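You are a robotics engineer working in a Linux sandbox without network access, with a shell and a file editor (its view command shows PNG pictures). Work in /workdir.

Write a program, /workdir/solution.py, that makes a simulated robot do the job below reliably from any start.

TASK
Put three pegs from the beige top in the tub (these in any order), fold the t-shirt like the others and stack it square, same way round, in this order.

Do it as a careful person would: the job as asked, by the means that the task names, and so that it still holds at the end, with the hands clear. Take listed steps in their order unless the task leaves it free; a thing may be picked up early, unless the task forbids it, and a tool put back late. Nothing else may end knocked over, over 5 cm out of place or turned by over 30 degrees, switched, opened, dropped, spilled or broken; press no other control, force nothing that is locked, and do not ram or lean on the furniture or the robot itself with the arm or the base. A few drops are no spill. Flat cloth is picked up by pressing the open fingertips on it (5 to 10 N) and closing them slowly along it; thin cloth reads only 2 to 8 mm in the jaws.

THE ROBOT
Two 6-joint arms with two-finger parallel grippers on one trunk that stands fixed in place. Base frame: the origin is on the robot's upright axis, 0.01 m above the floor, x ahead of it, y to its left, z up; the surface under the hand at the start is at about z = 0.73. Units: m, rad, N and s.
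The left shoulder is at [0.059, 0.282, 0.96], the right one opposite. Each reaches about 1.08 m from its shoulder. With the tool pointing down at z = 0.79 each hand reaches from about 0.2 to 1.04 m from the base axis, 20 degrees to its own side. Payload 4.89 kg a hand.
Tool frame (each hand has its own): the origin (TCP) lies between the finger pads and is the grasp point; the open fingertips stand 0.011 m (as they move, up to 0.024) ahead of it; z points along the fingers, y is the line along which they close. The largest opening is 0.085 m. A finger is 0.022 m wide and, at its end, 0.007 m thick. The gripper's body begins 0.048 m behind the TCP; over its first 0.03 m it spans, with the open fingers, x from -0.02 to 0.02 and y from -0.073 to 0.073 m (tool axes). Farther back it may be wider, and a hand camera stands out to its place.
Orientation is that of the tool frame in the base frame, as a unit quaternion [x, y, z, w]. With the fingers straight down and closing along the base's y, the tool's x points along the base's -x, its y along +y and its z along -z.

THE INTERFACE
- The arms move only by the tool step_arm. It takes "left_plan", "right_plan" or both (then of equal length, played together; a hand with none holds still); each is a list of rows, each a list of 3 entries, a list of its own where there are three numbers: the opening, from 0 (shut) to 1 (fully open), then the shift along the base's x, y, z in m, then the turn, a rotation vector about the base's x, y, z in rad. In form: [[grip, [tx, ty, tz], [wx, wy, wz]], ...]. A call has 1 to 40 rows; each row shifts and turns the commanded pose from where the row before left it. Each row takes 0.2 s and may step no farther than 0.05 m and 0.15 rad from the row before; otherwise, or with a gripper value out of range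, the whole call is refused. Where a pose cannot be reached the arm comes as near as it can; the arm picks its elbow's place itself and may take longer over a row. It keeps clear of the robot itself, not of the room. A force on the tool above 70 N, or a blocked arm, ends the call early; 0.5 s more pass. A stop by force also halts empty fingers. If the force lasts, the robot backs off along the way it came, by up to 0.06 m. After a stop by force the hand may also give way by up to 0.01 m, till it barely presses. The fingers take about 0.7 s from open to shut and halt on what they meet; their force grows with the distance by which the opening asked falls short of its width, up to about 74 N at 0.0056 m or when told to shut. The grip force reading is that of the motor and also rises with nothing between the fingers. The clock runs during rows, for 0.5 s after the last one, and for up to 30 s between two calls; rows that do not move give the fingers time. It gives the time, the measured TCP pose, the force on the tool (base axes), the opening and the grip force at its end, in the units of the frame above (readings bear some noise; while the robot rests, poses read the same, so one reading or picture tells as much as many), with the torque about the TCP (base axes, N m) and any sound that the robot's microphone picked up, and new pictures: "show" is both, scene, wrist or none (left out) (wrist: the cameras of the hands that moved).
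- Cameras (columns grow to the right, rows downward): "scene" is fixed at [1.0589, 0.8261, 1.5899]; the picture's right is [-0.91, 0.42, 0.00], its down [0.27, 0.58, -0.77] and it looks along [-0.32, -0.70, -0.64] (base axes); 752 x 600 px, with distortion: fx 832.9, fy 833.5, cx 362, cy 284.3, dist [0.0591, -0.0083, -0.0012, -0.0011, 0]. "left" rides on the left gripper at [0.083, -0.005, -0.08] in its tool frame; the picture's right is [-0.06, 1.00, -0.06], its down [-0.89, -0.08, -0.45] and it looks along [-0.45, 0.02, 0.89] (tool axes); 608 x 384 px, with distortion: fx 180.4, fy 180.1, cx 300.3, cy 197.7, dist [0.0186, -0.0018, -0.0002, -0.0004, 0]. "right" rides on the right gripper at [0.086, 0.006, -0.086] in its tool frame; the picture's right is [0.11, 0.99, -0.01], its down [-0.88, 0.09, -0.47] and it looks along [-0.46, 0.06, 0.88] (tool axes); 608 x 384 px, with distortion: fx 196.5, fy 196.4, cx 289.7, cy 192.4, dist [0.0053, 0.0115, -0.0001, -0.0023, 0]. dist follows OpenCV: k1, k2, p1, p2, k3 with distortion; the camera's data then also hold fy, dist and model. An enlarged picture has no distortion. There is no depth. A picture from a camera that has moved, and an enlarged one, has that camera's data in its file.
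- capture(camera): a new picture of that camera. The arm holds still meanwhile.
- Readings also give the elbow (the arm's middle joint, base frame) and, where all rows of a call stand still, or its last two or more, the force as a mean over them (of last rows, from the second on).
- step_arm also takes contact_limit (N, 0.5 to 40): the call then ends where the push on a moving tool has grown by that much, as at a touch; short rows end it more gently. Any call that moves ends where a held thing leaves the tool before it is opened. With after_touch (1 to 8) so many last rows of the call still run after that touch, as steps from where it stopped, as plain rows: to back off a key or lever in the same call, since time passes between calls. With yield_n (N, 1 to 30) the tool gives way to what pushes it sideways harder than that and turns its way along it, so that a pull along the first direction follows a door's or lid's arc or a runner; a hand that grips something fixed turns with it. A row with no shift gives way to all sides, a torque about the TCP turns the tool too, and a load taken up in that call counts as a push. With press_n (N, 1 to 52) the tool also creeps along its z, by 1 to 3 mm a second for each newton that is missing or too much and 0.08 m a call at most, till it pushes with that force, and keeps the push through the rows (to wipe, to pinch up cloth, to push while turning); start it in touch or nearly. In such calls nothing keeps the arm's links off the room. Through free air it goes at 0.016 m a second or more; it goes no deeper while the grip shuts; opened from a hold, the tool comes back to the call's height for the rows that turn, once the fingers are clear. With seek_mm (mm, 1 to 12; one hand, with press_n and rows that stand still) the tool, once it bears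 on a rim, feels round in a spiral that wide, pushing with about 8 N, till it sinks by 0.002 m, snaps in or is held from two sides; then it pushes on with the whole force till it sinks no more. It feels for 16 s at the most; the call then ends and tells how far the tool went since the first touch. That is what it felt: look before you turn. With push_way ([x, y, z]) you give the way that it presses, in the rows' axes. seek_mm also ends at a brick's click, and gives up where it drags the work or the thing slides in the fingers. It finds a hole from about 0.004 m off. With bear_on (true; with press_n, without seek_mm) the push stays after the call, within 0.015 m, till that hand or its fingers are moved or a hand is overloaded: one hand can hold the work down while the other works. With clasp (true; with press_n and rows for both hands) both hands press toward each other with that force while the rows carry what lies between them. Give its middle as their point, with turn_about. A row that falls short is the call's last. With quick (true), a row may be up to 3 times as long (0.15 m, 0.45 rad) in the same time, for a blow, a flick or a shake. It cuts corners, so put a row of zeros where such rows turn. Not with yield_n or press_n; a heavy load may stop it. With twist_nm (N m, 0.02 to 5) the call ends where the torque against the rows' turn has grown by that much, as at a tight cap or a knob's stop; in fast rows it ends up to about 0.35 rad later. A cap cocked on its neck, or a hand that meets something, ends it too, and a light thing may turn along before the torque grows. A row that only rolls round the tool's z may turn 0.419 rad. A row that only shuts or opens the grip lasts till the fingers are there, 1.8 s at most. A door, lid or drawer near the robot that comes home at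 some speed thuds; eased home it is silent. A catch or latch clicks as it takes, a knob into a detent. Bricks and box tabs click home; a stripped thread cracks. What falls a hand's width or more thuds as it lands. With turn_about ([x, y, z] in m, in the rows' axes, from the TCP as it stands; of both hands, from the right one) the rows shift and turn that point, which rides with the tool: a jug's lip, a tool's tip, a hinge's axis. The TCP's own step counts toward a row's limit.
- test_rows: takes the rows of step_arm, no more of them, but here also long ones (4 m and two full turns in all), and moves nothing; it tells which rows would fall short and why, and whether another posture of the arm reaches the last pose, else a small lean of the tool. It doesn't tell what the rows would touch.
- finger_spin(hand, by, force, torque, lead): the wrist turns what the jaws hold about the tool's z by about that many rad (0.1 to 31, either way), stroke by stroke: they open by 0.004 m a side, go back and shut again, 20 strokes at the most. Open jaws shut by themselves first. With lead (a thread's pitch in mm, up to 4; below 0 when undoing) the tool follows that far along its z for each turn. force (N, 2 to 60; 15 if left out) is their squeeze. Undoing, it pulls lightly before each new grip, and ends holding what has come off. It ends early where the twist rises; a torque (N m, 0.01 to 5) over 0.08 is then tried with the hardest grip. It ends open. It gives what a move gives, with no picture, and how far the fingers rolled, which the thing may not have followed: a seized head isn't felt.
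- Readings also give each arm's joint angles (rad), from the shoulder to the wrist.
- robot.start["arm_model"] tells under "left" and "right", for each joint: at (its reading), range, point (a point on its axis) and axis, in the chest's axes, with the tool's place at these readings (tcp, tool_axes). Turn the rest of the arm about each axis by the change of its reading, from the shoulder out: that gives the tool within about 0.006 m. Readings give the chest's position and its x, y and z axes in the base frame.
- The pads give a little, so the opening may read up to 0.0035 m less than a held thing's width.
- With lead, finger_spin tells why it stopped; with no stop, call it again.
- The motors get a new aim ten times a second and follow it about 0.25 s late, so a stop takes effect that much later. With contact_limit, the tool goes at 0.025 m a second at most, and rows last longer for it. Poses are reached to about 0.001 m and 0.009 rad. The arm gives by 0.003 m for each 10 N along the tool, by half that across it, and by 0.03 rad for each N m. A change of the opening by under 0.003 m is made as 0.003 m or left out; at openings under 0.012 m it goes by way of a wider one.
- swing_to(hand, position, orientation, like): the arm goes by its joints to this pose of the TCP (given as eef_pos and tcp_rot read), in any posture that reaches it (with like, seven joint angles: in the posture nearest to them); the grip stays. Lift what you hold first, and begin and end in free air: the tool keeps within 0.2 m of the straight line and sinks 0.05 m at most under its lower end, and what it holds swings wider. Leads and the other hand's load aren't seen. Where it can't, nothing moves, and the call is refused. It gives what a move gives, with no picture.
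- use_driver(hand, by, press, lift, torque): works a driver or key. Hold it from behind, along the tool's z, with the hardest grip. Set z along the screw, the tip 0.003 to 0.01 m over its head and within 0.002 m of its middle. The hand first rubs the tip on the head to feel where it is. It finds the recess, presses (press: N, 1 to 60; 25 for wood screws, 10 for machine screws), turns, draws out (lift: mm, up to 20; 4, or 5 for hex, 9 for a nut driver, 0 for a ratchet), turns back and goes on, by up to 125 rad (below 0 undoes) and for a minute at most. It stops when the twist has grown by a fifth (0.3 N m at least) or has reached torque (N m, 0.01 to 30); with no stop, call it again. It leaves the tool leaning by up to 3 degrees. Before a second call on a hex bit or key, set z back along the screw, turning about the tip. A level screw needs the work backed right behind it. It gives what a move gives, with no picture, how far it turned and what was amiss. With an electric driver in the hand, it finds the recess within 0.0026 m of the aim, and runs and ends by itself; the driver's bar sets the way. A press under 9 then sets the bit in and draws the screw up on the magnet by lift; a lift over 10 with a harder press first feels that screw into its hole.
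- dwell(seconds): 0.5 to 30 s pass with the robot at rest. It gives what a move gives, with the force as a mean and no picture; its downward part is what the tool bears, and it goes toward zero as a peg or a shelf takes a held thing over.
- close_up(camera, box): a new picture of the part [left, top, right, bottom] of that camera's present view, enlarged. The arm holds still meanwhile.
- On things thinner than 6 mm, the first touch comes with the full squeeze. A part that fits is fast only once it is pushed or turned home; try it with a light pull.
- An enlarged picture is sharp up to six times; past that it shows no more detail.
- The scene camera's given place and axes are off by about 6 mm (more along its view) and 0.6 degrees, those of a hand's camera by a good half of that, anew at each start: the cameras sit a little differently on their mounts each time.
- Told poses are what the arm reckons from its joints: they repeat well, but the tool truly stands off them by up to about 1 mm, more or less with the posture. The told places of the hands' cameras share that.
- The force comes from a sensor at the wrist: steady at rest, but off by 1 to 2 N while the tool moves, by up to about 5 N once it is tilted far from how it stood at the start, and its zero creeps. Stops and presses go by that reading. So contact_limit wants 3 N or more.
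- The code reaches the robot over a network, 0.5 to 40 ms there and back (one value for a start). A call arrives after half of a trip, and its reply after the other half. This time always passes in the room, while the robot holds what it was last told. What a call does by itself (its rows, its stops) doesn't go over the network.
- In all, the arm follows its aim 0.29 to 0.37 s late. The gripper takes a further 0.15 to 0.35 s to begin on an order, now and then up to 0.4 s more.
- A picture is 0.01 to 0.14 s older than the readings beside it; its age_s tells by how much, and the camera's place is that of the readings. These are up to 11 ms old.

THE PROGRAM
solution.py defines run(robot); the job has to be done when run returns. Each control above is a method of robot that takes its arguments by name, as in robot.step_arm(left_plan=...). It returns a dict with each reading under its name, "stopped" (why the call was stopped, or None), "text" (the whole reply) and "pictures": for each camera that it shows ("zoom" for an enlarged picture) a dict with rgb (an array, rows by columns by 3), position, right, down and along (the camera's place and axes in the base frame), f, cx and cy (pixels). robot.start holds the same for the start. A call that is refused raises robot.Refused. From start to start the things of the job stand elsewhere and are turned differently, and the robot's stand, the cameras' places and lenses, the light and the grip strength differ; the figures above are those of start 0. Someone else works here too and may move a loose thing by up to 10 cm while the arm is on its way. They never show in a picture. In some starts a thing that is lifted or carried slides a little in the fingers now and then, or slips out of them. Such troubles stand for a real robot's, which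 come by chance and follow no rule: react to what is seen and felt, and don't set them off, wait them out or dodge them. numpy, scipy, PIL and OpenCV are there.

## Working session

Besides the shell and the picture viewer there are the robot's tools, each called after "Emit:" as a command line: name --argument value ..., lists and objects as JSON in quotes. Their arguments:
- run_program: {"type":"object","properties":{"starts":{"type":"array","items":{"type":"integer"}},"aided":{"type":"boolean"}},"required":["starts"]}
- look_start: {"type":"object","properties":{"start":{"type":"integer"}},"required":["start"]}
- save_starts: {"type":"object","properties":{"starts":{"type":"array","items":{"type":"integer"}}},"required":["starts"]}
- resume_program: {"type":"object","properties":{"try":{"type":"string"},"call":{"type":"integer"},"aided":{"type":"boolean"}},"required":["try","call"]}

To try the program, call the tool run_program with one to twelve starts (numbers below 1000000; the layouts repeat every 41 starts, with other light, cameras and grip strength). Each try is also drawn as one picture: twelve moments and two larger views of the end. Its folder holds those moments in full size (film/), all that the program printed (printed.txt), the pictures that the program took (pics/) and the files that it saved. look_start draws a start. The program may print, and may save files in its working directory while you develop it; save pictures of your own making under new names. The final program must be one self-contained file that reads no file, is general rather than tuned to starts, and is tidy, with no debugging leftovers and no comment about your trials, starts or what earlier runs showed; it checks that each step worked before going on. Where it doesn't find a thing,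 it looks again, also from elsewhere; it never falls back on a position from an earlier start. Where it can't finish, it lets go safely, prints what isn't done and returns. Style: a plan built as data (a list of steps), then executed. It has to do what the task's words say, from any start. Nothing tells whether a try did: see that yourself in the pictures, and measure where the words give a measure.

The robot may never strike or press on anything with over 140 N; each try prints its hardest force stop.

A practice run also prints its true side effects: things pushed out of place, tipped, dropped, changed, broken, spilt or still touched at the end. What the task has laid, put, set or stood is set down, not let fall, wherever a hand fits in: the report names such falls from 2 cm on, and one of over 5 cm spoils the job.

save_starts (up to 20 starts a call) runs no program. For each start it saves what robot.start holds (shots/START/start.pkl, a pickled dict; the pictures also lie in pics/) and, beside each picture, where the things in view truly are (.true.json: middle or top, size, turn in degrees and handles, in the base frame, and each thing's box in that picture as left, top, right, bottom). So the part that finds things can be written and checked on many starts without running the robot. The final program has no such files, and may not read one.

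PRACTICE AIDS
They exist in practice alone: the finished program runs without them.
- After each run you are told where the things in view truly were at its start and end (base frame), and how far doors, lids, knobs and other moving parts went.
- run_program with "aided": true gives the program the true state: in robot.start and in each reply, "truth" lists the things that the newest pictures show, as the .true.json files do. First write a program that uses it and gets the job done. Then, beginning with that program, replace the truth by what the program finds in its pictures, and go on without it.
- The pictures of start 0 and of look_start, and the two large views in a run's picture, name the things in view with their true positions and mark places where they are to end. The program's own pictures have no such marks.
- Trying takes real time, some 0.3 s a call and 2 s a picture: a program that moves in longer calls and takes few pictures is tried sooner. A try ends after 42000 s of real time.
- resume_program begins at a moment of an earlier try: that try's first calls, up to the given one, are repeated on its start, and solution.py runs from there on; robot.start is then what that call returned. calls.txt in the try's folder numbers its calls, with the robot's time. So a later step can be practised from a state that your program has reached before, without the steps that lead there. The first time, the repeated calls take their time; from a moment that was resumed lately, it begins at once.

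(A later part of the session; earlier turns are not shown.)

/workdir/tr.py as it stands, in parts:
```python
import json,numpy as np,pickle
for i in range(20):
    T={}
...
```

```bash
cd /workdir; python3 -c "
import pickle,numpy as np,cv2,json
ims=[]
for i in [0,2,5,10,11,17]:
    s=pickle.load(open(f'shots/{i}/start.pkl','rb'))
    im=s['pictures']['scene']['rgb'][:,:,::-1].copy()
    b=[t for t in json.load(open(f'shots/{i}/pics/000_scene.true.json'))['things'] if 'blue' in t['name']][0]['box']
    cx,cy=(b[0]+b[2])//2,(b[1]+b[3])//2
    ims.append(cv2.resize(cv2.getRectSubPix(im,(170,130),(cx,cy)),None,fx=3,fy=3,interpolation=cv2.INTER_CUBIC))
cv2.imwrite(f'pics/m0.png',np.vstack([np.hstack(ims[j*3:j*3+3]) for j in range(2)]))
"
```

```text
(no output)
```

View /workdir/pics/m0.png

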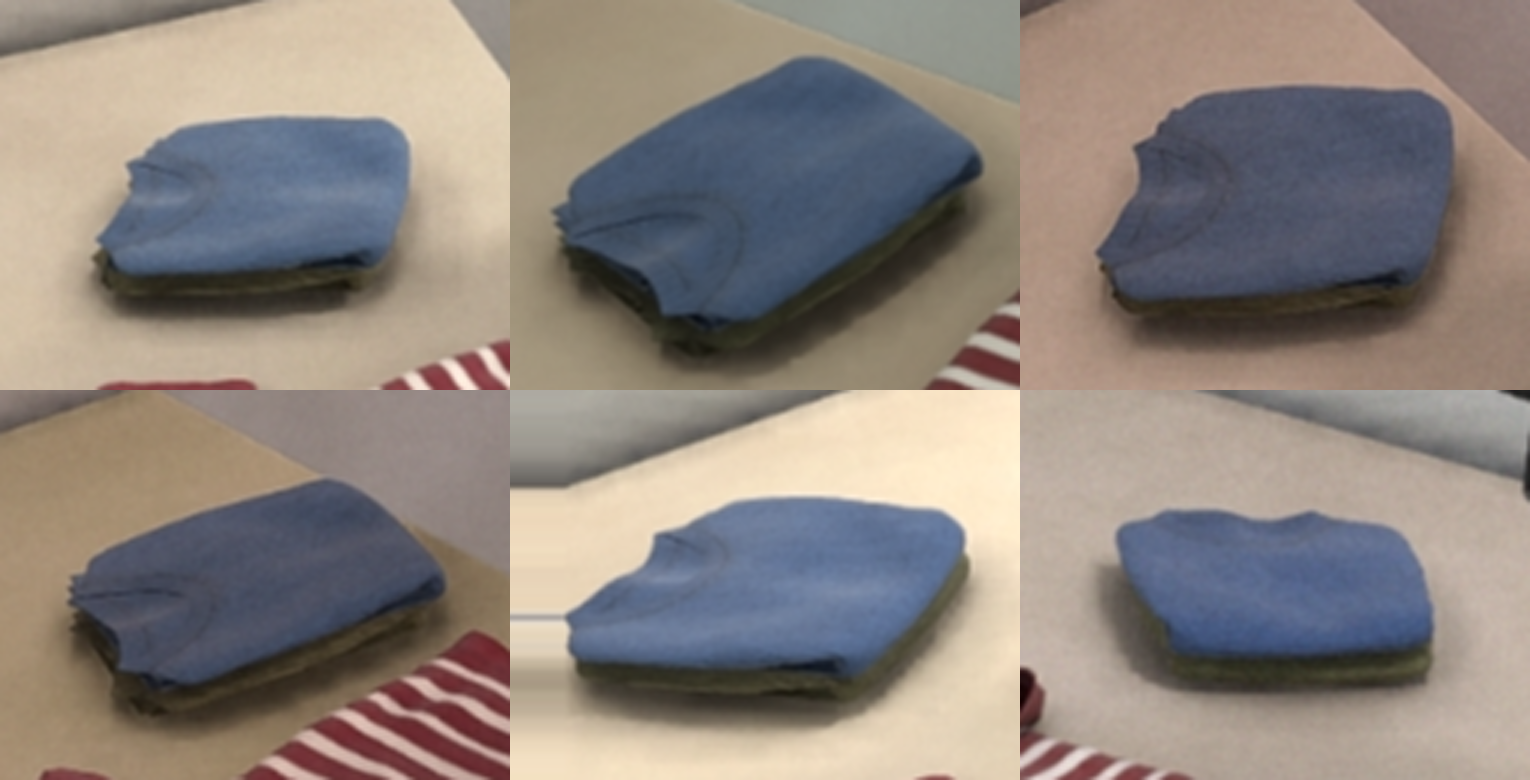

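```bash
mkdir -p /workdir/dev; cd /workdir; cat > dev/lib0.py <<'E'
import time, pickle
import numpy as np, cv2
from scipy.spatial.transform import Rotation as Rot

DOWN = Rot.from_quat([0, 1, 0, 0])
def ori(yaw=0.0, lean=0.0, lean_dir=None):
    """yaw about z; fingers lean by `lean` towards heading lean_dir"""
    r = Rot.from_rotvec([0, 0, yaw]) * DOWN
    if lean:
        d = yaw if lean_dir is None else lean_dir
        r = Rot.from_rotvec(np.array([np.sin(d), -np.cos(d), 0]) * lean) * r
    return r
def unit(v):
    v = np.asarray(v, float); return v / np.linalg.norm(v)
def P(xy, z): return np.array([xy[0], xy[1], z], float)

class Bot:
    def __init__(s, robot):
        s.r = robot; s.last = robot.start
        s.grip = {h: min(1, robot.start[h + '_finger_gap'] / 0.085) for h in ('left', 'right')}
        for h in s.grip:
            if robot.start[h + '_grip_force'] > 10: s.grip[h] = 0.0
        s.t0 = time.time(); s.n=0
    def pos(s, h): return np.array(s.last[h + '_eef_pos'])
    def rot(s, h): return Rot.from_quat(s.last[h + '_tcp_rot'])
    def log(s, tag):
        L = s.last
        print(f"[{s.n}] {tag} t={L['clock']:.1f} wall={time.time()-s.t0:.0f}", *[f"| {h[0]} {L[h+'_eef_pos']} F{L[h+'_contact_force']} g{L[h+'_finger_gap']} {L[h+'_grip_force']}" for h in ('left', 'right')], L['stopped'] or '')
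    def step(s, **k):
        s.last = s.r.step_arm(**k); s.n+=1; return s.last
    def path(s, ways, speed=0.2, turn=0.7, hold=0, **k):
        """ways: hand -> list of (pos, rot or None, grip or None)"""
        cur = {h: (s.pos(h), s.rot(h), s.grip[h]) for h in ways}
        rows = {h: [] for h in ways}
        for i in range(len(next(iter(ways.values())))):
            seg = {}; n = 1
            for h in ways:
                p, r, g = (list(ways[h][i]) + [None, None])[:3]
                p0, r0, g0 = cur[h]
                p = p0 if p is None else np.asarray(p, float); r = r0 if r is None else r; g = g0 if g is None else g
                dp = p - p0; dr = (r * r0.inv()).as_rotvec()
                n = max(n, int(np.ceil(np.linalg.norm(dp) / (speed * .2) - 1e-6)), int(np.ceil(np.linalg.norm(dr) / (turn * .2))))
                seg[h] = dp, dr, g; cur[h] = p, r, g
            for h in ways:
                dp, dr, g = seg[h]
                rows[h] += [[float(g), (dp / n).tolist(), (dr / n).tolist()]] * n
        for h in ways:
            s.grip[h] = cur[h][2]; rows[h] += [[float(s.grip[h]), [0, 0, 0], [0, 0, 0]]] * hold
        N = len(next(iter(rows.values())))
        show = k.pop('show', None)
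        for a in range(0, N, 40):
            kk = dict(k)
            if show and a + 40 >= N: kk['show'] = show
            s.step(**{h + '_plan': rows[h][a:a + 40] for h in ways}, **kk)
            if s.last['stopped']: break
        return s.last
    def go(s, h, p, r=None, g=None, **k): return s.path({h: [(p, r, g)]}, **k)
    def jaws(s, gs, n=1, hold=0, **k):
        rows = {h + '_plan': [[float(x), [0, 0, 0], [0, 0, 0]] for x in list(np.linspace(s.grip[h], g, n + 1)[1:]) + [g] * hold] for h, g in gs.items()}
        s.grip.update(gs); return s.step(**rows, **k)
    def cap(s, cam):
        r = s.r.capture(camera=cam); s.n+=1; s.truth = r.get('truth'); return r['pictures'][cam]
    def zoom(s, cam, box):
        r = s.r.close_up(camera=cam, box=[int(b) for b in box]); s.n+=1; s.truth = r.get('truth'); return r['pictures']['zoom']
def things(truth, name):
    if isinstance(truth, dict): truth = truth['things']
    return [t for t in truth if t['name'] == name]
E
cat > dev/e1.py <<'E'
def run(robot):
    b = Bot(robot)
    print(robot.start['truth'])
    sh = things(robot.start['truth'], 'striped t-shirt')[0]
    c = np.array(sh['own_corners']); z0 = things(robot.start['truth'], 'peg')[0]['foot_top_z'][0]
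    v = unit((c[0]-c[1])[:2]); u = np.array([v[1], -v[0]]); o = (c[0]+c[1])[:2]/2; yaw = np.arctan2(u[1], u[0])
    b.go('right', P(o+u*.14, z0+.3), ori(yaw)); b.log('view')
    print(b.last['text'])
    p = b.cap('right'); b.log('cap')
    p = b.zoom('right', [150, 30, 450, 260]); print({k: (x if k != 'rgb' else x.shape) for k, x in p.items()}); b.log('zoom')
    pl = things(robot.start['truth'], 'folded blue t-shirt')[0]['centre']
    b.go('right', P(np.array(pl[:2])+u*.06, z0+.25), ori(yaw)); b.log('view')
    p = b.zoom('right', [200, 30, 380, 200]); print({k: (x if k != 'rgb' else x.shape) for k, x in p.items()}); b.log('zoom')
    r = robot.test_rows(right_plan=[[1,[0.3,0,-0.2],[0,0,0]]]); print(r)
    # pinch near the hem corners
    L = o + v*.10 + u*.03; R = o - v*.10 + u*.03
    b.path({'left': [(P(L, z0+.06), ori(yaw), .5)], 'right': [(P(R, z0+.06), ori(yaw), .5)]}); b.log('above')
    for h in ('left', 'right'):
        b.go(h, b.pos(h) - [0, 0, .06], contact_limit=4, speed=.025); b.log('touch')
    print(b.last['text'])
    b.jaws({'left': .5, 'right': .5}, n=5, press_n=7); b.log('press')
    b.jaws({'left': 0, 'right': 0}, n=10, hold=2, press_n=7, show='both'); b.log('shut')
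    print(b.last['text'])
    b.path({h: [(b.pos(h)+P(u*.05, .15),)] for h in ('left', 'right')}, speed=.1, show='scene'); b.log('lift')
    b.path({h: [(b.pos(h)+P(u*.05, .25),)] for h in ('left', 'right')}, speed=.1, show='both'); b.log('lift')
    b.path({h: [(b.pos(h)+P(-u*.1, 0),), (b.pos(h)+P(-u*.1, -.06),), (b.pos(h)+P(u*.05, -.22),)] for h in ('left', 'right')}, speed=.1, show='scene'); b.log('lay')
    b.path({h: [(P(b.pos(h)[:2]+u*.15, z0+.03), ori(yaw, .7))] for h in ('left', 'right')}, speed=.1, show='scene'); b.log('lay')
    b.jaws({'left': .5, 'right': .5}, n=3); b.log('open')
    b.path({h: [(b.pos(h)+P(-u*.05, .1),), (b.pos(h)+P(-u*.2, .3), ori(yaw))] for h in ('left', 'right')}, show='both'); b.log('away')
E
cat > mk.sh <<'E'
#!/bin/bash
cd /workdir; cat "$@" > solution.py; python3 -m py_compile solution.py
E
chmod +x mk.sh; ./mk.sh dev/lib0.py dev/e1.py
```

```text
(no output)
```

Emit:
run_program --starts '[2]' --aided true

```text
start 2: the program ran to its end; ended at 47 s after 17 calls; force stops 0; side effects: none; picture: runs/002_start2/film.png
truly, at the start (base frame, m): peg middle [0.736, 0.295, 0.745], turned -74.0 degrees; shirt tub top [0.849, 0.237, 0.744], turned -73.0 degrees; peg middle [0.755, 0.113, 0.745], turned -112.0 degrees; peg middle [0.692, 0.267, 0.745], turned -59.0 degrees; striped t-shirt middle [0.856, -0.065, 0.742], its own corners (two of the hem, then the upper outer ends) [[0.652, 0.033, 0.742], [0.703, -0.231, 0.745], [0.982, -0.253, 0.743], [0.902, 0.157, 0.743]], the middle of its top edge [1.014, -0.034, 0.742], 100% lying open; folded blue t-shirt middle [0.807, -0.353, 0.769]; tub middle [0.849, 0.237, 0.756], turned -73.0 degrees; folded green t-shirt middle [0.813, -0.359, 0.75]
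truly, at the end (base frame, m): peg middle [0.736, 0.295, 0.745], turned -74.0 degrees; shirt tub top [0.849, 0.237, 0.744], turned -73.0 degrees; peg middle [0.761, 0.12, 0.745], turned -104.0 degrees; peg middle [0.692, 0.267, 0.745], turned -59.0 degrees; striped t-shirt middle [0.915, -0.056, 0.746], its own corners (two of the hem, then the upper outer ends) [[0.962, 0.057, 0.746], [1.011, -0.146, 0.746], [0.899, -0.182, 0.741], [0.788, 0.107, 0.747]], the middle of its top edge [0.769, -0.101, 0.745], 75% lying open; folded blue t-shirt middle [0.807, -0.353, 0.769]; folded green t-shirt middle [0.813, -0.359, 0.75]; tub middle [0.849, 0.237, 0.756], turned -73.0 degrees
15, 2.288, 1.576, -0.054]
right_elbow: [0.3531, -0.3712, 1.264]
right joints allow a turn about the tool's z of: [2.967, -2.967]
chest position: [0.0, -0.0, 0.9599]
chest axes: [[1.0, 0.0, 0.0], [0.0, 1.0, 0.0], [0.0, 0.0, 1.0]]
stopped in row 10 (right hand): the force on the tool changed by as much as was asked; the commanded pose now lies on the row's line, as far along as the tool got
[9] press t=13.2 wall=45 | l [0.6887, 0.0056, 0.7642] F[-1.6, 0.2, 6.4] g0.0423 0.1 | r [0.7264, -0.1906, 0.7645] F[1.3, 0.3, 6.6] g0.0427 0.9 
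[10] shut t=27.7 wall=175 | l [0.6892, 0.0034, 0.7662] F[0.1, -3.3, 7.3] g0.0049 10.3 | r [0.7255, -0.1892, 0.7665] F[-0.2, 3.9, 6.8] g0.0038 9.3 
clock: 27.7
left_eef_pos: [0.6892, 0.0034, 0.7662]
left_tcp_rot: [-0.094, 0.996, -0.003, 0.0]
left_contact_force: [0.1, -3.3, 7.3]
left_mean force: [0.31, -3.12, 7.27]
left_moment: [-0.12, -0.06, 0.0]
left_finger_gap: 0.0049
left_grip_force: 10.3
left_joint angles: [0.403, 0.864, 0.0, 1.328, 2.194, 1.564, 0.593]
left_elbow: [0.3541, 0.2869, 1.2361]
right_eef_pos: [0.7255, -0.1892, 0.7665]
right_tcp_rot: [-0.099, 0.995, 0.001, 0.002]
right_contact_force: [-0.2, 3.9, 6.8]
right_mean force: [-0.37, 3.33, 7.0]
right_moment: [0.06, 0.01, -0.02]
right_finger_gap: 0.0038
right_grip_force: 9.3
right_joint angles: [0.141, 0.768, 0.0, 1.518, 2.292, 1.569, -0.056]
right_elbow: [0.351, -0.371, 1.2662]
left joints allow a turn about the tool's z of: [3.665, -2.443]
right joints allow a turn about the tool's z of: [2.967, -2.967]
chest position: [-0.0003, -0.0, 0.9599]
chest axes: [[1.0, 0.0, 0.0003], [0.0, 1.0, 0.0], [-0.0003, 0.0, 1.0]]
[11] lift t=29.9 wall=193 | l [0.7372, 0.0134, 0.9124] F[1.0, -4.4, -0.4] g0.0046 9.2 | r [0.7744, -0.1794, 0.9119] F[-1.0, 4.7, -0.3] g0.0035 8.8 
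[12] lift t=33.0 wall=215 | l [0.779, 0.0217, 1.1248] F[0.5, -5.0, 0.0] g0.0046 9.5 | r [0.8202, -0.1705, 1.1425] F[-1.2, 5.1, -1.2] g0.0038 9.6 
[13] lay t=37.5 wall=246 | l [0.8272, 0.0308, 0.9059] F[0.1, -4.9, 0.3] g0.0046 9.3 | r [0.8688, -0.161, 0.9234] F[-1.0, 4.8, 0.0] g0.0038 8.9 
[14] lay t=40.5 wall=271 | l [0.9743, 0.0592, 0.7708] F[0.8, -3.0, 1.3] g0.0046 8.8 | r [1.0165, -0.1324, 0.7714] F[-2.3, 3.8, 2.4] g0.0035 9.4 
[15] open t=44.1 wall=297 | l [0.9735, 0.0569, 0.7717] F[0.3, 1.4, -1.8] g0.0427 0.0 | r [1.0156, -0.1307, 0.7719] F[-1.2, -0.8, 1.1] g0.0427 0.1 
[16] away t=46.7 wall=302 | l [0.7792, 0.0231, 1.0684] F[-0.4, -1.0, 0.0] g0.0427 0.2 | r [0.8213, -0.1733, 1.071] F[-0.1, -0.6, -0.4] g0.0427 0.1
```

```bash
cd /workdir; ls runs/002_start2 runs/002_start2/*/; cat runs/002_start2/calls.txt | cut -c1-200; grep -v -E "^(left|right|chest)" runs/002_start2/printed.txt | cut -c1-600 | sed -n 2,22p
```

```text
runs/002_start2:
calls.txt
film
film.png
pics
printed.txt
solution.py

runs/002_start2/film/:
00_0s.png
01_7s.png
02_13s.png
03_13s.png
04_28s.png
05_30s.png
06_33s.png
07_37s.png
08_40s.png
09_40s.png
10_47s.png
11_47s.png

runs/002_start2/pics/:
000_left.json
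000_left.png
000_right.json
000_right.png
000_scene.json
000_scene.png
002_right.json
002_right.png
003_zoom.json
003_zoom.png
005_zoom.json
005_zoom.png
013_left.json
013_left.png
013_right.json
013_right.png
013_scene.json
013_scene.png
014_scene.json
014_scene.png
015_left.json
015_left.png
015_right.json
015_right.png
015_scene.json
015_scene.png
016_scene.json
016_scene.png
017_scene.json
017_scene.png
019_left.json
019_left.png
019_right.json
019_right.png
019_scene.json
019_scene.png
1 1.9 s step_arm
2 1.9 s capture
3 1.9 s close_up
4 4.1 s step_arm
5 4.1 s close_up
6 4.1 s test_rows
7 6.8 s step_arm
8 9.2 s step_arm
9 11.6 s step_arm
10 13.2 s step_arm
11 27.7 s step_arm
12 29.9 s step_arm
13 33.0 s step_arm
14 37.5 s step_arm
15 40.5 s step_arm
16 44.1 s step_arm
17 46.7 s step_arm
[1] view t=1.9 wall=1 | l [0.5586, 0.2956, 1.0138] F[-0.7, 0.0, 0.1] g0.0851 0.1 | r [0.8147, -0.0728, 1.0407] F[-0.1, 0.1, 0.2] g0.0851 0.1 
clock: 1.9
[2] cap t=1.9 wall=1 | l [0.5586, 0.2956, 1.0138] F[-0.7, 0.0, 0.1] g0.0851 0.1 | r [0.8147, -0.0728, 1.0407] F[-0.1, 0.1, 0.2] g0.0851 0.1 
{'position': array([ 0.735 , -0.0908,  1.1257]), 'right': array([-0.1913,  0.9815,  0.0051]), 'down': array([0.8759, 0.1683, 0.4522]), 'along': array([ 0.4429,  0.091 , -0.8919]), 'f': 381.9, 'cx': 326.1, 'cy': 257.2, 'age_s': 0.028, 'rgb': (384, 608, 3)}
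[3] zoom t=1.9 wall=2 | l [0.5586, 0.2956, 1.0138] F[-0.7, 0.0, 0.1] g0.0851 0.1 | r [0.8147, -0.0728, 1.0407] F[-0.1, 0.1, 0.2] g0.0851 0.1 
[4] view t=4.1 wall=3 | l [0.5588, 0.2953, 1.0137] F[-0.2, 0.4, 0.2] g0.0851 0.2 | r [0.866, -0.3422, 0.9893] F[0.1, 0.2, -0.1] g0.0851 0.0 
{'position': array([ 0.7858, -0.3609,  1.0739]), 'right': array([-0.1915,  0.9814,  0.0136]), 'down': array([0.8726, 0.1639, 0.46  ]), 'along': array([ 0.4493,  0.0999, -0.8878]), 'f': 518.0, 'cx': 357.5, 'cy': 348.9, 'age_s': 0.048, 'rgb': (384, 608, 3)}
[5] zoom t=4.1 wall=3 | l [0.5588, 0.2953, 1.0137] F[-0.2, 0.4, 0.2] g0.0851 0.2 | r [0.866, -0.3422, 0.9893] F[0.1, 0.2, -0.1] g0.0851 0.0 
{'stopped': None, 'text': 'right hand would fall short: row 1 (row 1: joint 3 at its end (1 is at the shoulder); short by 0.249 m and 0.0 rad; no clear posture reaches the last pose from here)', 'right hand would fall short': 'row 1 (row 1: joint 3 at its end (1 is at the shoulder); short by 0.249 m and 0.0 rad; no clear posture reaches the last pose from here)', 'truth': [{'name': 'peg', 'centre': [0.736, 0.295, 0.745], 'size': [0.07, 0.012, 0.009], 'yaw': -74.0, 'tilt': 0, 'foot_top_z': [0.74, 0.749]}, {'name': 'shirt tub', 'top': [0.849, 0.237, 0.744], 'size': [0.095, 0.095], 'yaw': -73.0},
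[6] above t=6.8 wall=5 | l [0.6875, 0.0055, 0.7995] F[-0.3, 0.1, 0.1] g0.042 0.1 | r [0.7258, -0.1907, 0.8003] F[0.2, 0.3, 0.0] g0.0427 0.1 
[7] touch t=9.2 wall=12 | l [0.6885, 0.0057, 0.7646] F[-0.1, -0.4, 2.0] g0.0423 0.6 | r [0.7259, -0.1907, 0.8006] F[0.1, 0.2, 0.1] g0.0427 0.0 stopped in row 9 (left hand): the force on the tool changed by as much as was asked; the commanded pose now lies on the row's line, as far along as the tool got
[8] touch t=11.6 wall=29 | l [0.6885, 0.0057, 0.7649] F[-0.4, -0.6, 0.8] g0.042 0.3 | r [0.7267, -0.1905, 0.7649] F[0.2, -0.1, 2.0] g0.0427 0.8 stopped in row 10 (right hand): the force on the tool changed by as much as was asked; the commanded pose now lies on the row's line, as far along as the tool got
clock: 11.6
stopped in row 10 (right hand): the force on the tool changed by as much as was asked; the commanded pose now lies on the row's line, as far along as the tool got
[9] press t=13.2 wall=45 | l [0.6887, 0.0056, 0.7642] F[-1.6, 0.2, 6.4] g0.0423 0.1 | r [0.7264, -0.1906, 0.7645] F[1.3, 0.3, 6.6] g0.0427 0.9 
[10] shut t=27.7 wall=175 | l [0.6892, 0.0034, 0.7662] F[0.1, -3.3, 7.3] g0.0049 10.3 | r [0.7255, -0.1892, 0.7665] F[-0.2, 3.9, 6.8] g0.0038 9.3 
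clock: 27.7
[11] lift t=29.9 wall=193 | l [0.7372, 0.0134, 0.9124] F[1.0, -4.4, -0.4] g0.0046 9.2 | r [0.7744, -0.1794, 0.9119] F[-1.0, 4.7, -0.3] g0.0035 8.8 
[12] lift t=33.0 wall=215 | l [0.779, 0.0217, 1.1248] F[0.5, -5.0, 0.0] g0.0046 9.5 | r [0.8202, -0.1705, 1.1425] F[-1.2, 5.1, -1.2] g0.0038 9.6 
[13] lay t=37.5 wall=246 | l [0.8272, 0.0308, 0.9059] F[0.1, -4.9, 0.3] g0.0046 9.3 | r [0.8688, -0.161, 0.9234] F[-1.0, 4.8, 0.0] g0.0038 8.9 
[14] lay t=40.5 wall=271 | l [0.9743, 0.0592, 0.7708] F[0.8, -3.0, 1.3] g0.0046 8.8 | r [1.0165, -0.1324, 0.7714] F[-2.3, 3.8, 2.4] g0.0035 9.4 
```

View /workdir/runs/002_start2/film.png

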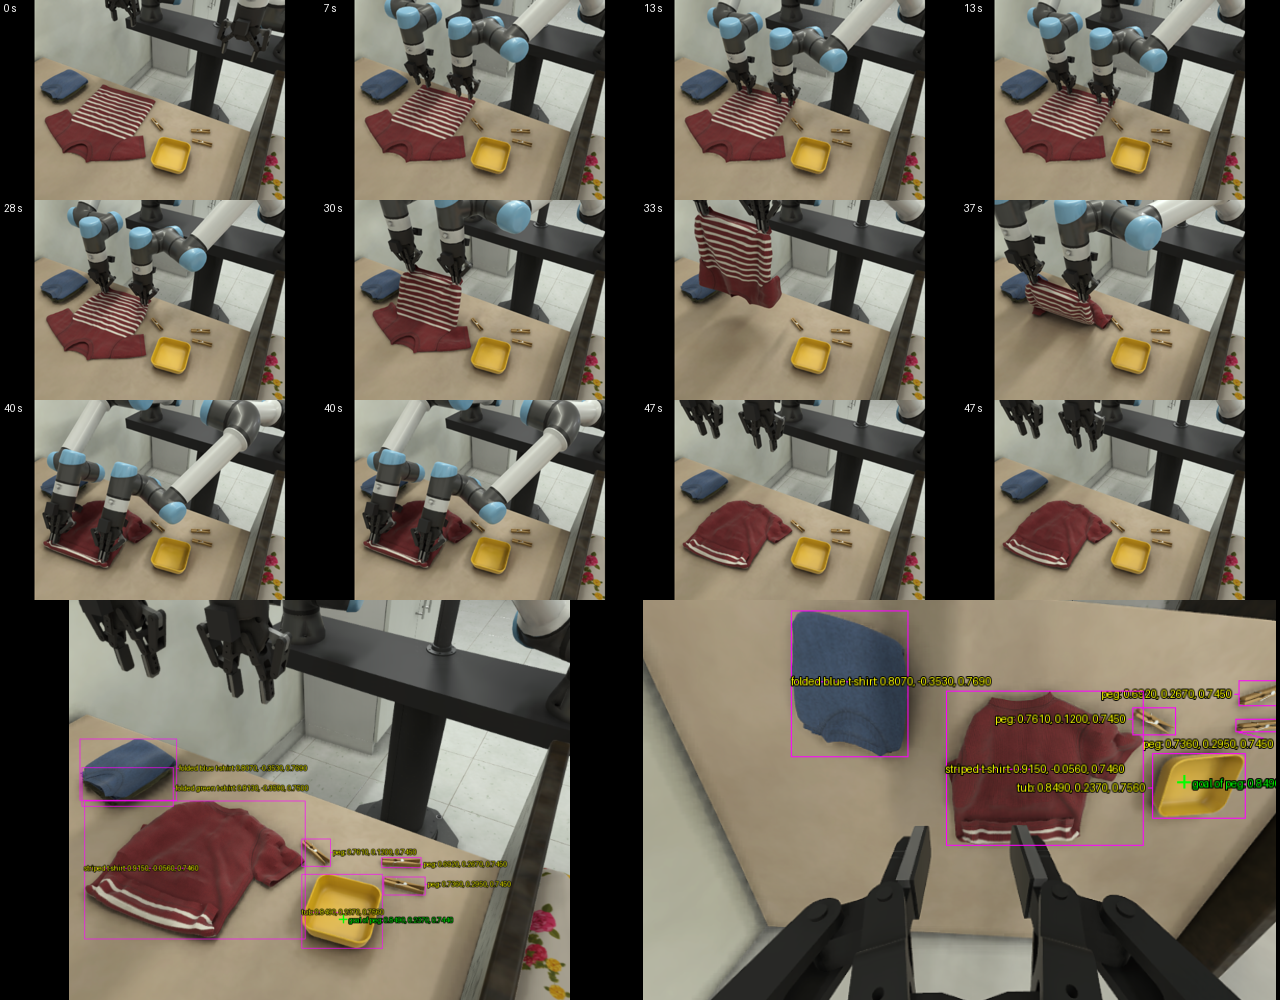

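```bash
cd /workdir; which gcc g++ cc clang; pip list 2>/dev/null | head -30; cat > mont.py <<'E'
import sys,cv2,numpy as np,os
# usage: mont.py out cols scale files...
out,cols,sc=sys.argv[1],int(sys.argv[2]),float(sys.argv[3])
ims=[]
for f in sys.argv[4:]:
    crop=None
    if '@' in f: f,c=f.split('@'); crop=[int(x) for x in c.split(',')]
    im=cv2.imread(f)
    if crop: im=im[crop[1]:crop[3],crop[0]:crop[2]]
    im=cv2.resize(im,None,fx=sc,fy=sc,interpolation=cv2.INTER_AREA if sc<1 else cv2.INTER_CUBIC)
    parts=f.split('/')
    cv2.putText(im,(parts[1][:3]+parts[1][9:].rjust(4)+' ' if parts[0]=='runs' else '')+os.path.basename(f)[:-4],(4,14),0,.45,(0,255,255),1); ims.append(im)
H=max(i.shape[0] for i in ims);W=max(i.shape[1] for i in ims)
rows=(len(ims)+cols-1)//cols
M=np.zeros((rows*H,cols*W,3),np.uint8)
for k,i in enumerate(ims): M[k//cols*H:k//cols*H+i.shape[0],k%cols*W:k%cols*W+i.shape[1]]=i
cv2.imwrite(out,M)
E
R=runs/002_start2/pics; python3 mont.py pics/m0.png 3 1 $R/002_right.png $R/003_zoom.png $R/005_zoom.png $R/013_right.png $R/013_scene.png@0,150,608,534 $R/015_scene.png@0,0,608,384
```

```text
which: no gcc in (/usr/local/sbin:/usr/local/bin:/usr/sbin:/usr/bin:/sbin:/bin)
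which: no g++ in (/usr/local/sbin:/usr/local/bin:/usr/sbin:/usr/bin:/sbin:/bin)
which: no cc in (/usr/local/sbin:/usr/local/bin:/usr/sbin:/usr/bin:/sbin:/bin)
which: no clang in (/usr/local/sbin:/usr/local/bin:/usr/sbin:/usr/bin:/sbin:/bin)
```

View /workdir/pics/m0.png

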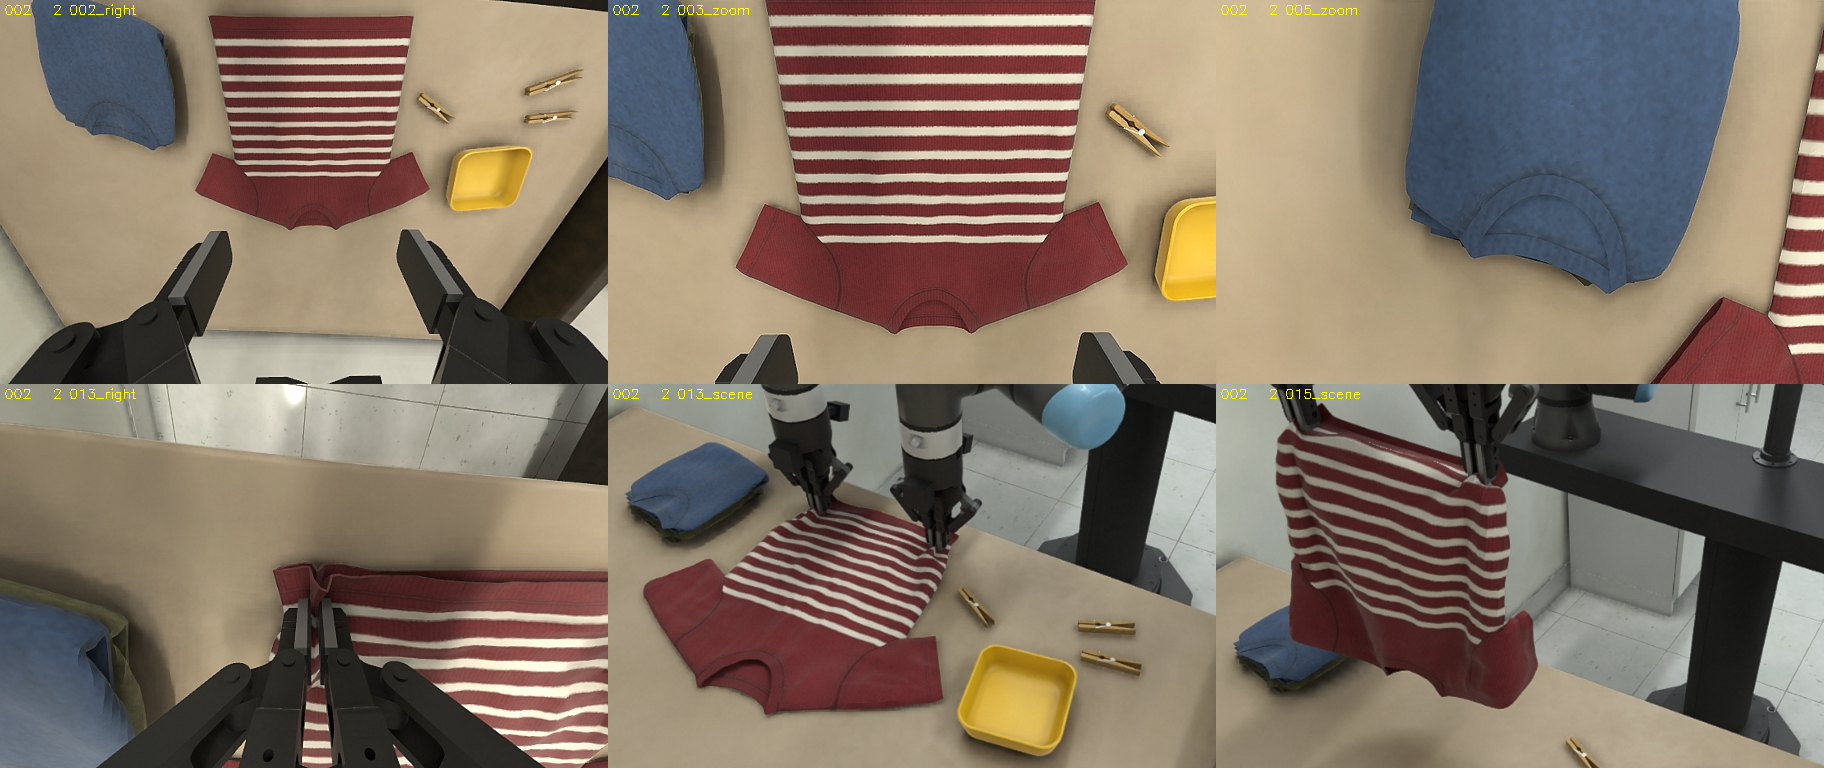

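```bash
cd /workdir; cat > dev/vis.py <<'E'
import json,numpy as np,cv2
def load(f):
    f=f.replace('.png','')
    p=json.load(open(f+'.json'))
    for k in ('position','right','down','along','dist'):
        if k in p: p[k]=np.array(p[k],float)
    p['rgb']=cv2.imread(f+'.png')[:,:,::-1].copy()
    return p
def project(p,X):
    d=X-p['position']; z=d@p['along']; x=d@p['right']/z; y=d@p['down']/z
    if p.get('dist') is not None:
        k1,k2,p1,p2,k3=p['dist']; r=x*x+y*y; s=1+r*(k1+r*(k2+r*k3))
        x,y=x*s+2*p1*x*y+p2*(r+2*x*x),y*s+p1*(r+2*y*y)+2*p2*x*y
    return np.stack([p['f']*x+p['cx'],p.get('fy',p['f'])*y+p['cy']],-1)
def ortho(p,o,yaw,z,ur,vr,res=.001,grid=True):
    u=np.array([np.cos(yaw),np.sin(yaw),0]);v=np.array([-u[1],u[0],0])
    V,U=np.meshgrid(np.arange(vr[0],vr[1]-1e-9,res),np.arange(ur[0],ur[1]-1e-9,res))
    X=np.array([o[0],o[1],z])+U[...,None]*u+V[...,None]*v
    m=project(p,X).astype(np.float32)
    im=cv2.remap(p['rgb'][:,:,::-1].copy(),m[...,0],m[...,1],cv2.INTER_CUBIC)
    if grid:
        g=im.copy()
        for a in np.arange(-1,1.5,.05):
            r=int(round((a-ur[0])/res));c=int(round((a-vr[0])/res))
            cv2.line(g,(0,r),(5000,r),(0,255,0),1);cv2.line(g,(c,0),(c,5000),(0,255,0),1)
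        im=cv2.addWeighted(im,.75,g,.25,0)
        for a in np.arange(-1,1.5,.1):
            r=int(round((a-ur[0])/res));c=int(round((a-vr[0])/res))
            cv2.putText(im,f'{a*100:.0f}',(0,r),0,.35,(0,0,0));cv2.putText(im,f'{a*100:.0f}',(c,im.shape[0]-3),0,.35,(0,0,0))
    return im
E
python3 -c "
import sys;sys.path.insert(0,'dev')
from vis import *
p=load('runs/002_start2/pics/002_right')
a=ortho(p,(0.6775,-.099),np.radians(10.9),.743,(-.05,.4),(-.25,.25),.0006)
b=ortho(p,(0.807,-.353),np.radians(10),.772,(-.225,.225),(-.2,.2),.0006)
cv2.imwrite('pics/m0.png',np.hstack([a,b]))
"
```

```text
(no output)
```

View /workdir/pics/m0.png

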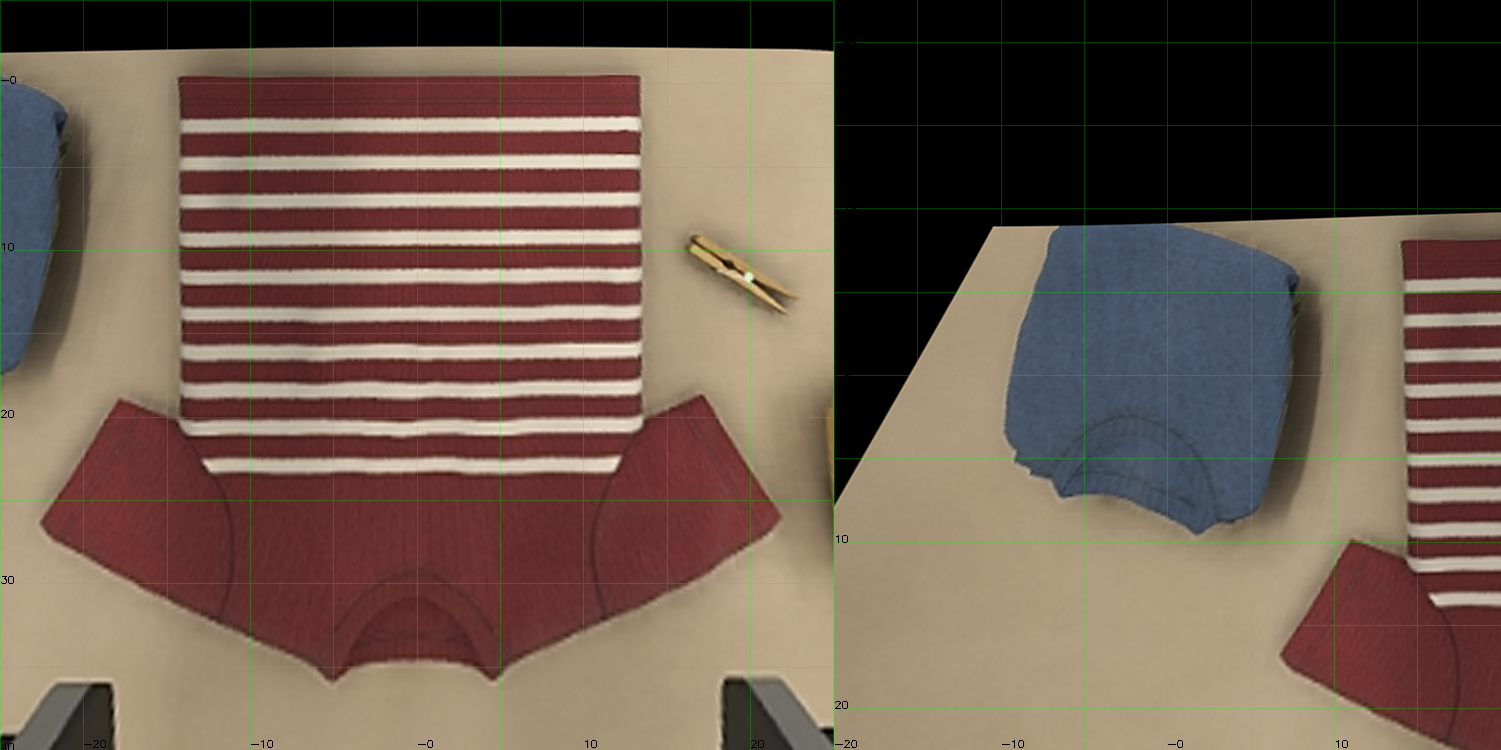

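Emit:
save_starts --starts '[43,84,125,166,207,248,41,42,45,50,48,49]'

```text
shots/43: start.pkl, pics/000_scene.true.json, pics/000_right.true.json, pics/000_left.true.json
shots/84: start.pkl, pics/000_scene.true.json, pics/000_right.true.json, pics/000_left.true.json
shots/125: start.pkl, pics/000_scene.true.json, pics/000_right.true.json, pics/000_left.true.json
shots/166: start.pkl, pics/000_scene.true.json, pics/000_right.true.json, pics/000_left.true.json
shots/207: start.pkl, pics/000_scene.true.json, pics/000_right.true.json, pics/000_left.true.json
shots/248: start.pkl, pics/000_scene.true.json, pics/000_right.true.json, pics/000_left.true.json
shots/41: start.pkl, pics/000_scene.true.json, pics/000_right.true.json, pics/000_left.true.json
shots/42: start.pkl, pics/000_scene.true.json, pics/000_right.true.json, pics/000_left.true.json
shots/45: start.pkl, pics/000_scene.true.json, pics/000_right.true.json, pics/000_left.true.json
shots/50: start.pkl, pics/000_scene.true.json, pics/000_right.true.json, pics/000_left.true.json
shots/48: start.pkl, pics/000_scene.true.json, pics/000_right.true.json, pics/000_left.true.json
shots/49: start.pkl, pics/000_scene.true.json, pics/000_right.true.json, pics/000_left.true.json
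```

```bash
cd /workdir; sed -i 's/for i in range(20):/import sys\nfor i in map(int,sys.argv[1:]):/' tr.py; python3 tr.py 2 43 84 125 166 0 41 1 42 4 45 9 50 | grep -v gree; python3 -c "
import sys,pickle;sys.path.insert(0,'dev')
from vis import *
for i in [2,43,84,125,166,207,248]:
    print(i,pickle.load(open(f'shots/{i}/start.pkl','rb'))['pictures']['scene']['f'])
ims=[]
for i in range(20):
    s=pickle.load(open(f'shots/{i}/start.pkl','rb'))
    z=[t for t in json.load(open(f'shots/{i}/pics/000_scene.true.json'))['things'] if t['name']=='peg'][0]['foot_top_z'][0]
    a=ortho(s['pictures']['right'],(0,0),0,z,(.45,1.35),(-.9,.65),.004,False)
    cv2.putText(a,str(i),(5,20),0,.7,(0,0,255),2);ims.append(a)
cv2.imwrite('pics/m0.png',np.vstack([np.hstack(ims[j*4:j*4+4]) for j in range(5)]))
"
```

```text
== 2 [] [0.5587, 0.2956, 1.0137] [0.6033, -0.1417, 1.0341]
 pegs [([0.736, 0.295], -74.0, 0), ([0.755, 0.113], -112.0, 0), ([0.692, 0.267], -59.0, 0)] [0.07, 0.012, 0.009] [0.74, 0.749]
 tub [0.849, 0.237, 0.756] [0.113, 0.113, 0.032] -73.0
 shirt [[0.652, 0.033, 0.742], [0.703, -0.231, 0.745], [0.982, -0.253, 0.743], [0.902, 0.157, 0.743]] [1.014, -0.034, 0.742] 1.0 0.748
   blue [0.807, -0.353, 0.769] [0.111 0.155 0.142 0.18 ] -8 0.779
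== 43 [] [0.6043, 0.3462, 0.988] [0.5499, -0.1094, 1.0673]
 pegs [([0.736, 0.295], -74.0, 0), ([0.755, 0.113], -112.0, 0), ([0.692, 0.267], -59.0, 0)] [0.07, 0.012, 0.009] [0.74, 0.749]
 tub [0.849, 0.237, 0.756] [0.113, 0.113, 0.032] -73.0
 shirt [[0.652, 0.033, 0.742], [0.703, -0.231, 0.745], [0.982, -0.253, 0.743], [0.902, 0.157, 0.743]] [1.014, -0.034, 0.742] 1.0 0.748
== 84 [] [0.4858, 0.3611, 1.0121] [0.6329, -0.1164, 0.9869]
 pegs [([0.736, 0.294], -74.0, 0), ([0.755, 0.113], -112.0, 0), ([0.692, 0.266], -59.0, 0)] [0.07, 0.012, 0.009] [0.74, 0.749]
 tub [0.849, 0.237, 0.744] [0.095, 0.095] -73.0
 shirt [[0.652, 0.033, 0.742], [0.703, -0.231, 0.745], [0.982, -0.253, 0.743], [0.902, 0.157, 0.743]] [1.014, -0.034, 0.742] 1.0 0.748
   blue [0.807, -0.353, 0.769] [0.111 0.155 0.141 0.18 ] -8 0.779
== 125 [] [0.6351, 0.416, 0.9748] [0.6106, -0.1751, 1.0356]
 pegs [([0.736, 0.294], -74.0, 0), ([0.755, 0.113], -112.0, 0), ([0.692, 0.266], -59.0, 0)] [0.07, 0.012, 0.009] [0.74, 0.749]
 tub [0.849, 0.237, 0.756] [0.113, 0.113, 0.032] -73.0
 shirt [[0.652, 0.033, 0.742], [0.703, -0.231, 0.745], [0.982, -0.253, 0.743], [0.902, 0.157, 0.743]] [1.014, -0.034, 0.742] 1.0 0.748
   blue [0.807, -0.353, 0.769] [0.111 0.155 0.141 0.18 ] -8 0.779
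== 166 [] [0.5672, 0.3541, 1.0498] [0.5467, -0.1252, 1.0038]
 pegs [([0.736, 0.294], -74.0, 0), ([0.755, 0.113], -112.0, 0), ([0.692, 0.266], -59.0, 0)] [0.07, 0.012, 0.009] [0.74, 0.749]
 tub [0.849, 0.237, 0.756] [0.113, 0.113, 0.032] -73.0
 shirt [[0.652, 0.033, 0.742], [0.703, -0.231, 0.745], [0.982, -0.253, 0.743], [0.902, 0.157, 0.743]] [1.014, -0.034, 0.742] 1.0 0.748
   blue [0.807, -0.353, 0.769] [0.111 0.155 0.141 0.18 ] -8 0.779
== 0 [] [0.608, 0.2801, 1.0602] [0.6707, -0.2471, 1.0362]
 pegs [([0.776, 0.042], -116.0, 0), ([0.737, 0.162], -94.0, 0), ([0.778, 0.177], -81.0, 0)] [0.076, 0.013, 0.01] [0.73, 0.74]
 tub [0.884, 0.151, 0.746] [0.105, 0.105, 0.031] -90.0
 shirt [[0.663, -0.027, 0.732], [0.698, -0.294, 0.734], [0.979, -0.327, 0.733], [0.835, -0.015, 0.744]] [1.008, -0.107, 0.732] 0.96 0.76
   blue [0.847, -0.453, 0.759] [0.11  0.155 0.14  0.177] -28 0.769
== 41 [] [0.6866, 0.3789, 1.0342] [0.6163, -0.296, 1.002]
 pegs [([0.776, 0.042], -116.0, 0), ([0.737, 0.162], -94.0, 0), ([0.778, 0.177], -81.0, 0)] [0.076, 0.013, 0.01] [0.73, 0.74]
 tub [0.884, 0.151, 0.746] [0.105, 0.105, 0.031] -90.0
 shirt [[0.663, -0.027, 0.732], [0.698, -0.294, 0.734], [0.979, -0.327, 0.733], [0.835, -0.015, 0.744]] [1.008, -0.107, 0.732] 0.96 0.76
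   blue [0.847, -0.453, 0.759] [0.11  0.155 0.14  0.177] -28 0.769
== 1 [] [0.5141, 0.4749, 0.9878] [0.5583, -0.0464, 1.0279]
 pegs [([0.682, 0.183], -42.0, 0), ([0.771, 0.233], -76.0, 0), ([0.699, 0.381], -93.0, 0)] [0.068, 0.012, 0.01] [0.743, 0.753]
 tub [0.828, 0.361, 0.758] [0.11, 0.11, 0.029] -75.0
 shirt [[0.677, 0.133, 0.745], [0.783, -0.115, 0.747], [1.058, -0.053, 0.745], [0.909, 0.291, 0.745]] [1.016, 0.164, 0.745] 0.97 0.774
   blue [0.857, -0.198, 0.772] [0.112 0.156 0.142 0.18 ] 5 0.782
== 42 [] [0.5843, 0.3798, 1.0324] [0.649, -0.0755, 0.9764]
 pegs [([0.682, 0.183], -42.0, 0), ([0.771, 0.233], -76.0, 0), ([0.699, 0.381], -93.0, 0)] [0.068, 0.012, 0.01] [0.743, 0.753]
 tub [0.828, 0.361, 0.758] [0.11, 0.11, 0.029] -75.0
 shirt [[0.677, 0.133, 0.745], [0.783, -0.115, 0.747], [1.058, -0.053, 0.745], [0.909, 0.291, 0.745]] [1.016, 0.164, 0.745] 0.97 0.774
   blue [0.857, -0.198, 0.772] [0.112 0.156 0.142 0.18 ] 5 0.782
== 4 [] [0.5488, 0.1152, 1.0665] [0.6186, -0.3497, 1.0028]
 pegs [([0.778, -0.106], -124.0, 0), ([0.726, -0.025], -90.0, 0), ([0.803, 0.015], -74.0, 0)] [0.069, 0.012, 0.01] [0.736, 0.746]
 tub [0.91, -0.012, 0.74] [0.086, 0.086] -104.0
 shirt [[0.661, -0.148, 0.738], [0.645, -0.417, 0.741], [0.941, -0.431, 0.737], [0.937, -0.096, 0.739]] [0.927, -0.251, 0.747] 0.9 0.771
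   blue [0.683, -0.616, 0.765] [0.178 0.11  0.154 0.14 ] -68 0.775
== 45 [] [0.625, 0.1933, 0.9864] [0.581, -0.3657, 1.0065]
 pegs [([0.778, -0.106], -124.0, 0), ([0.726, -0.025], -90.0, 0), ([0.803, 0.015], -74.0, 0)] [0.069, 0.012, 0.01] [0.736, 0.746]
 tub [0.91, -0.012, 0.753] [0.103, 0.103, 0.033] -104.0
 shirt [[0.661, -0.148, 0.738], [0.645, -0.417, 0.741], [0.941, -0.431, 0.737], [0.937, -0.096, 0.739]] [0.927, -0.251, 0.747] 0.9 0.771
   blue [0.683, -0.616, 0.765] [0.178 0.11  0.154 0.14 ] -68 0.775
== 9 [] [0.6776, 0.3676, 1.0359] [0.5345, -0.1687, 1.0815]
 pegs [([0.735, 0.289], -66.0, 0), ([0.773, 0.134], -79.0, 0), ([0.698, 0.13], -56.0, 0)] [0.071, 0.012, 0.01] [0.75, 0.76]
 tub [0.86, 0.262, 0.765] [0.103, 0.103, 0.03] -94.0
 shirt [[0.662, 0.054, 0.752], [0.84, -0.087, 0.769], [1.0, -0.218, 0.751], [0.908, 0.189, 0.753]] [1.025, 0.0, 0.751] 0.97 0.77
== 50 [] [0.5195, 0.3836, 0.9863] [0.6259, -0.206, 1.0904]
 pegs [([0.735, 0.289], -66.0, 0), ([0.773, 0.134], -79.0, 0), ([0.698, 0.13], -56.0, 0)] [0.071, 0.012, 0.01] [0.75, 0.76]
 tub [0.86, 0.262, 0.765] [0.103, 0.103, 0.03] -94.0
 shirt [[0.662, 0.054, 0.752], [0.84, -0.087, 0.769], [1.0, -0.218, 0.751], [0.908, 0.189, 0.753]] [1.025, 0.001, 0.751] 0.97 0.77
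   blue [0.855, -0.361, 0.779] [0.178 0.11  0.178 0.113] -42 0.789
2 659.7
43 816.5
84 707.4
125 752.4
166 638.8
207 689.3
248 654.4
```

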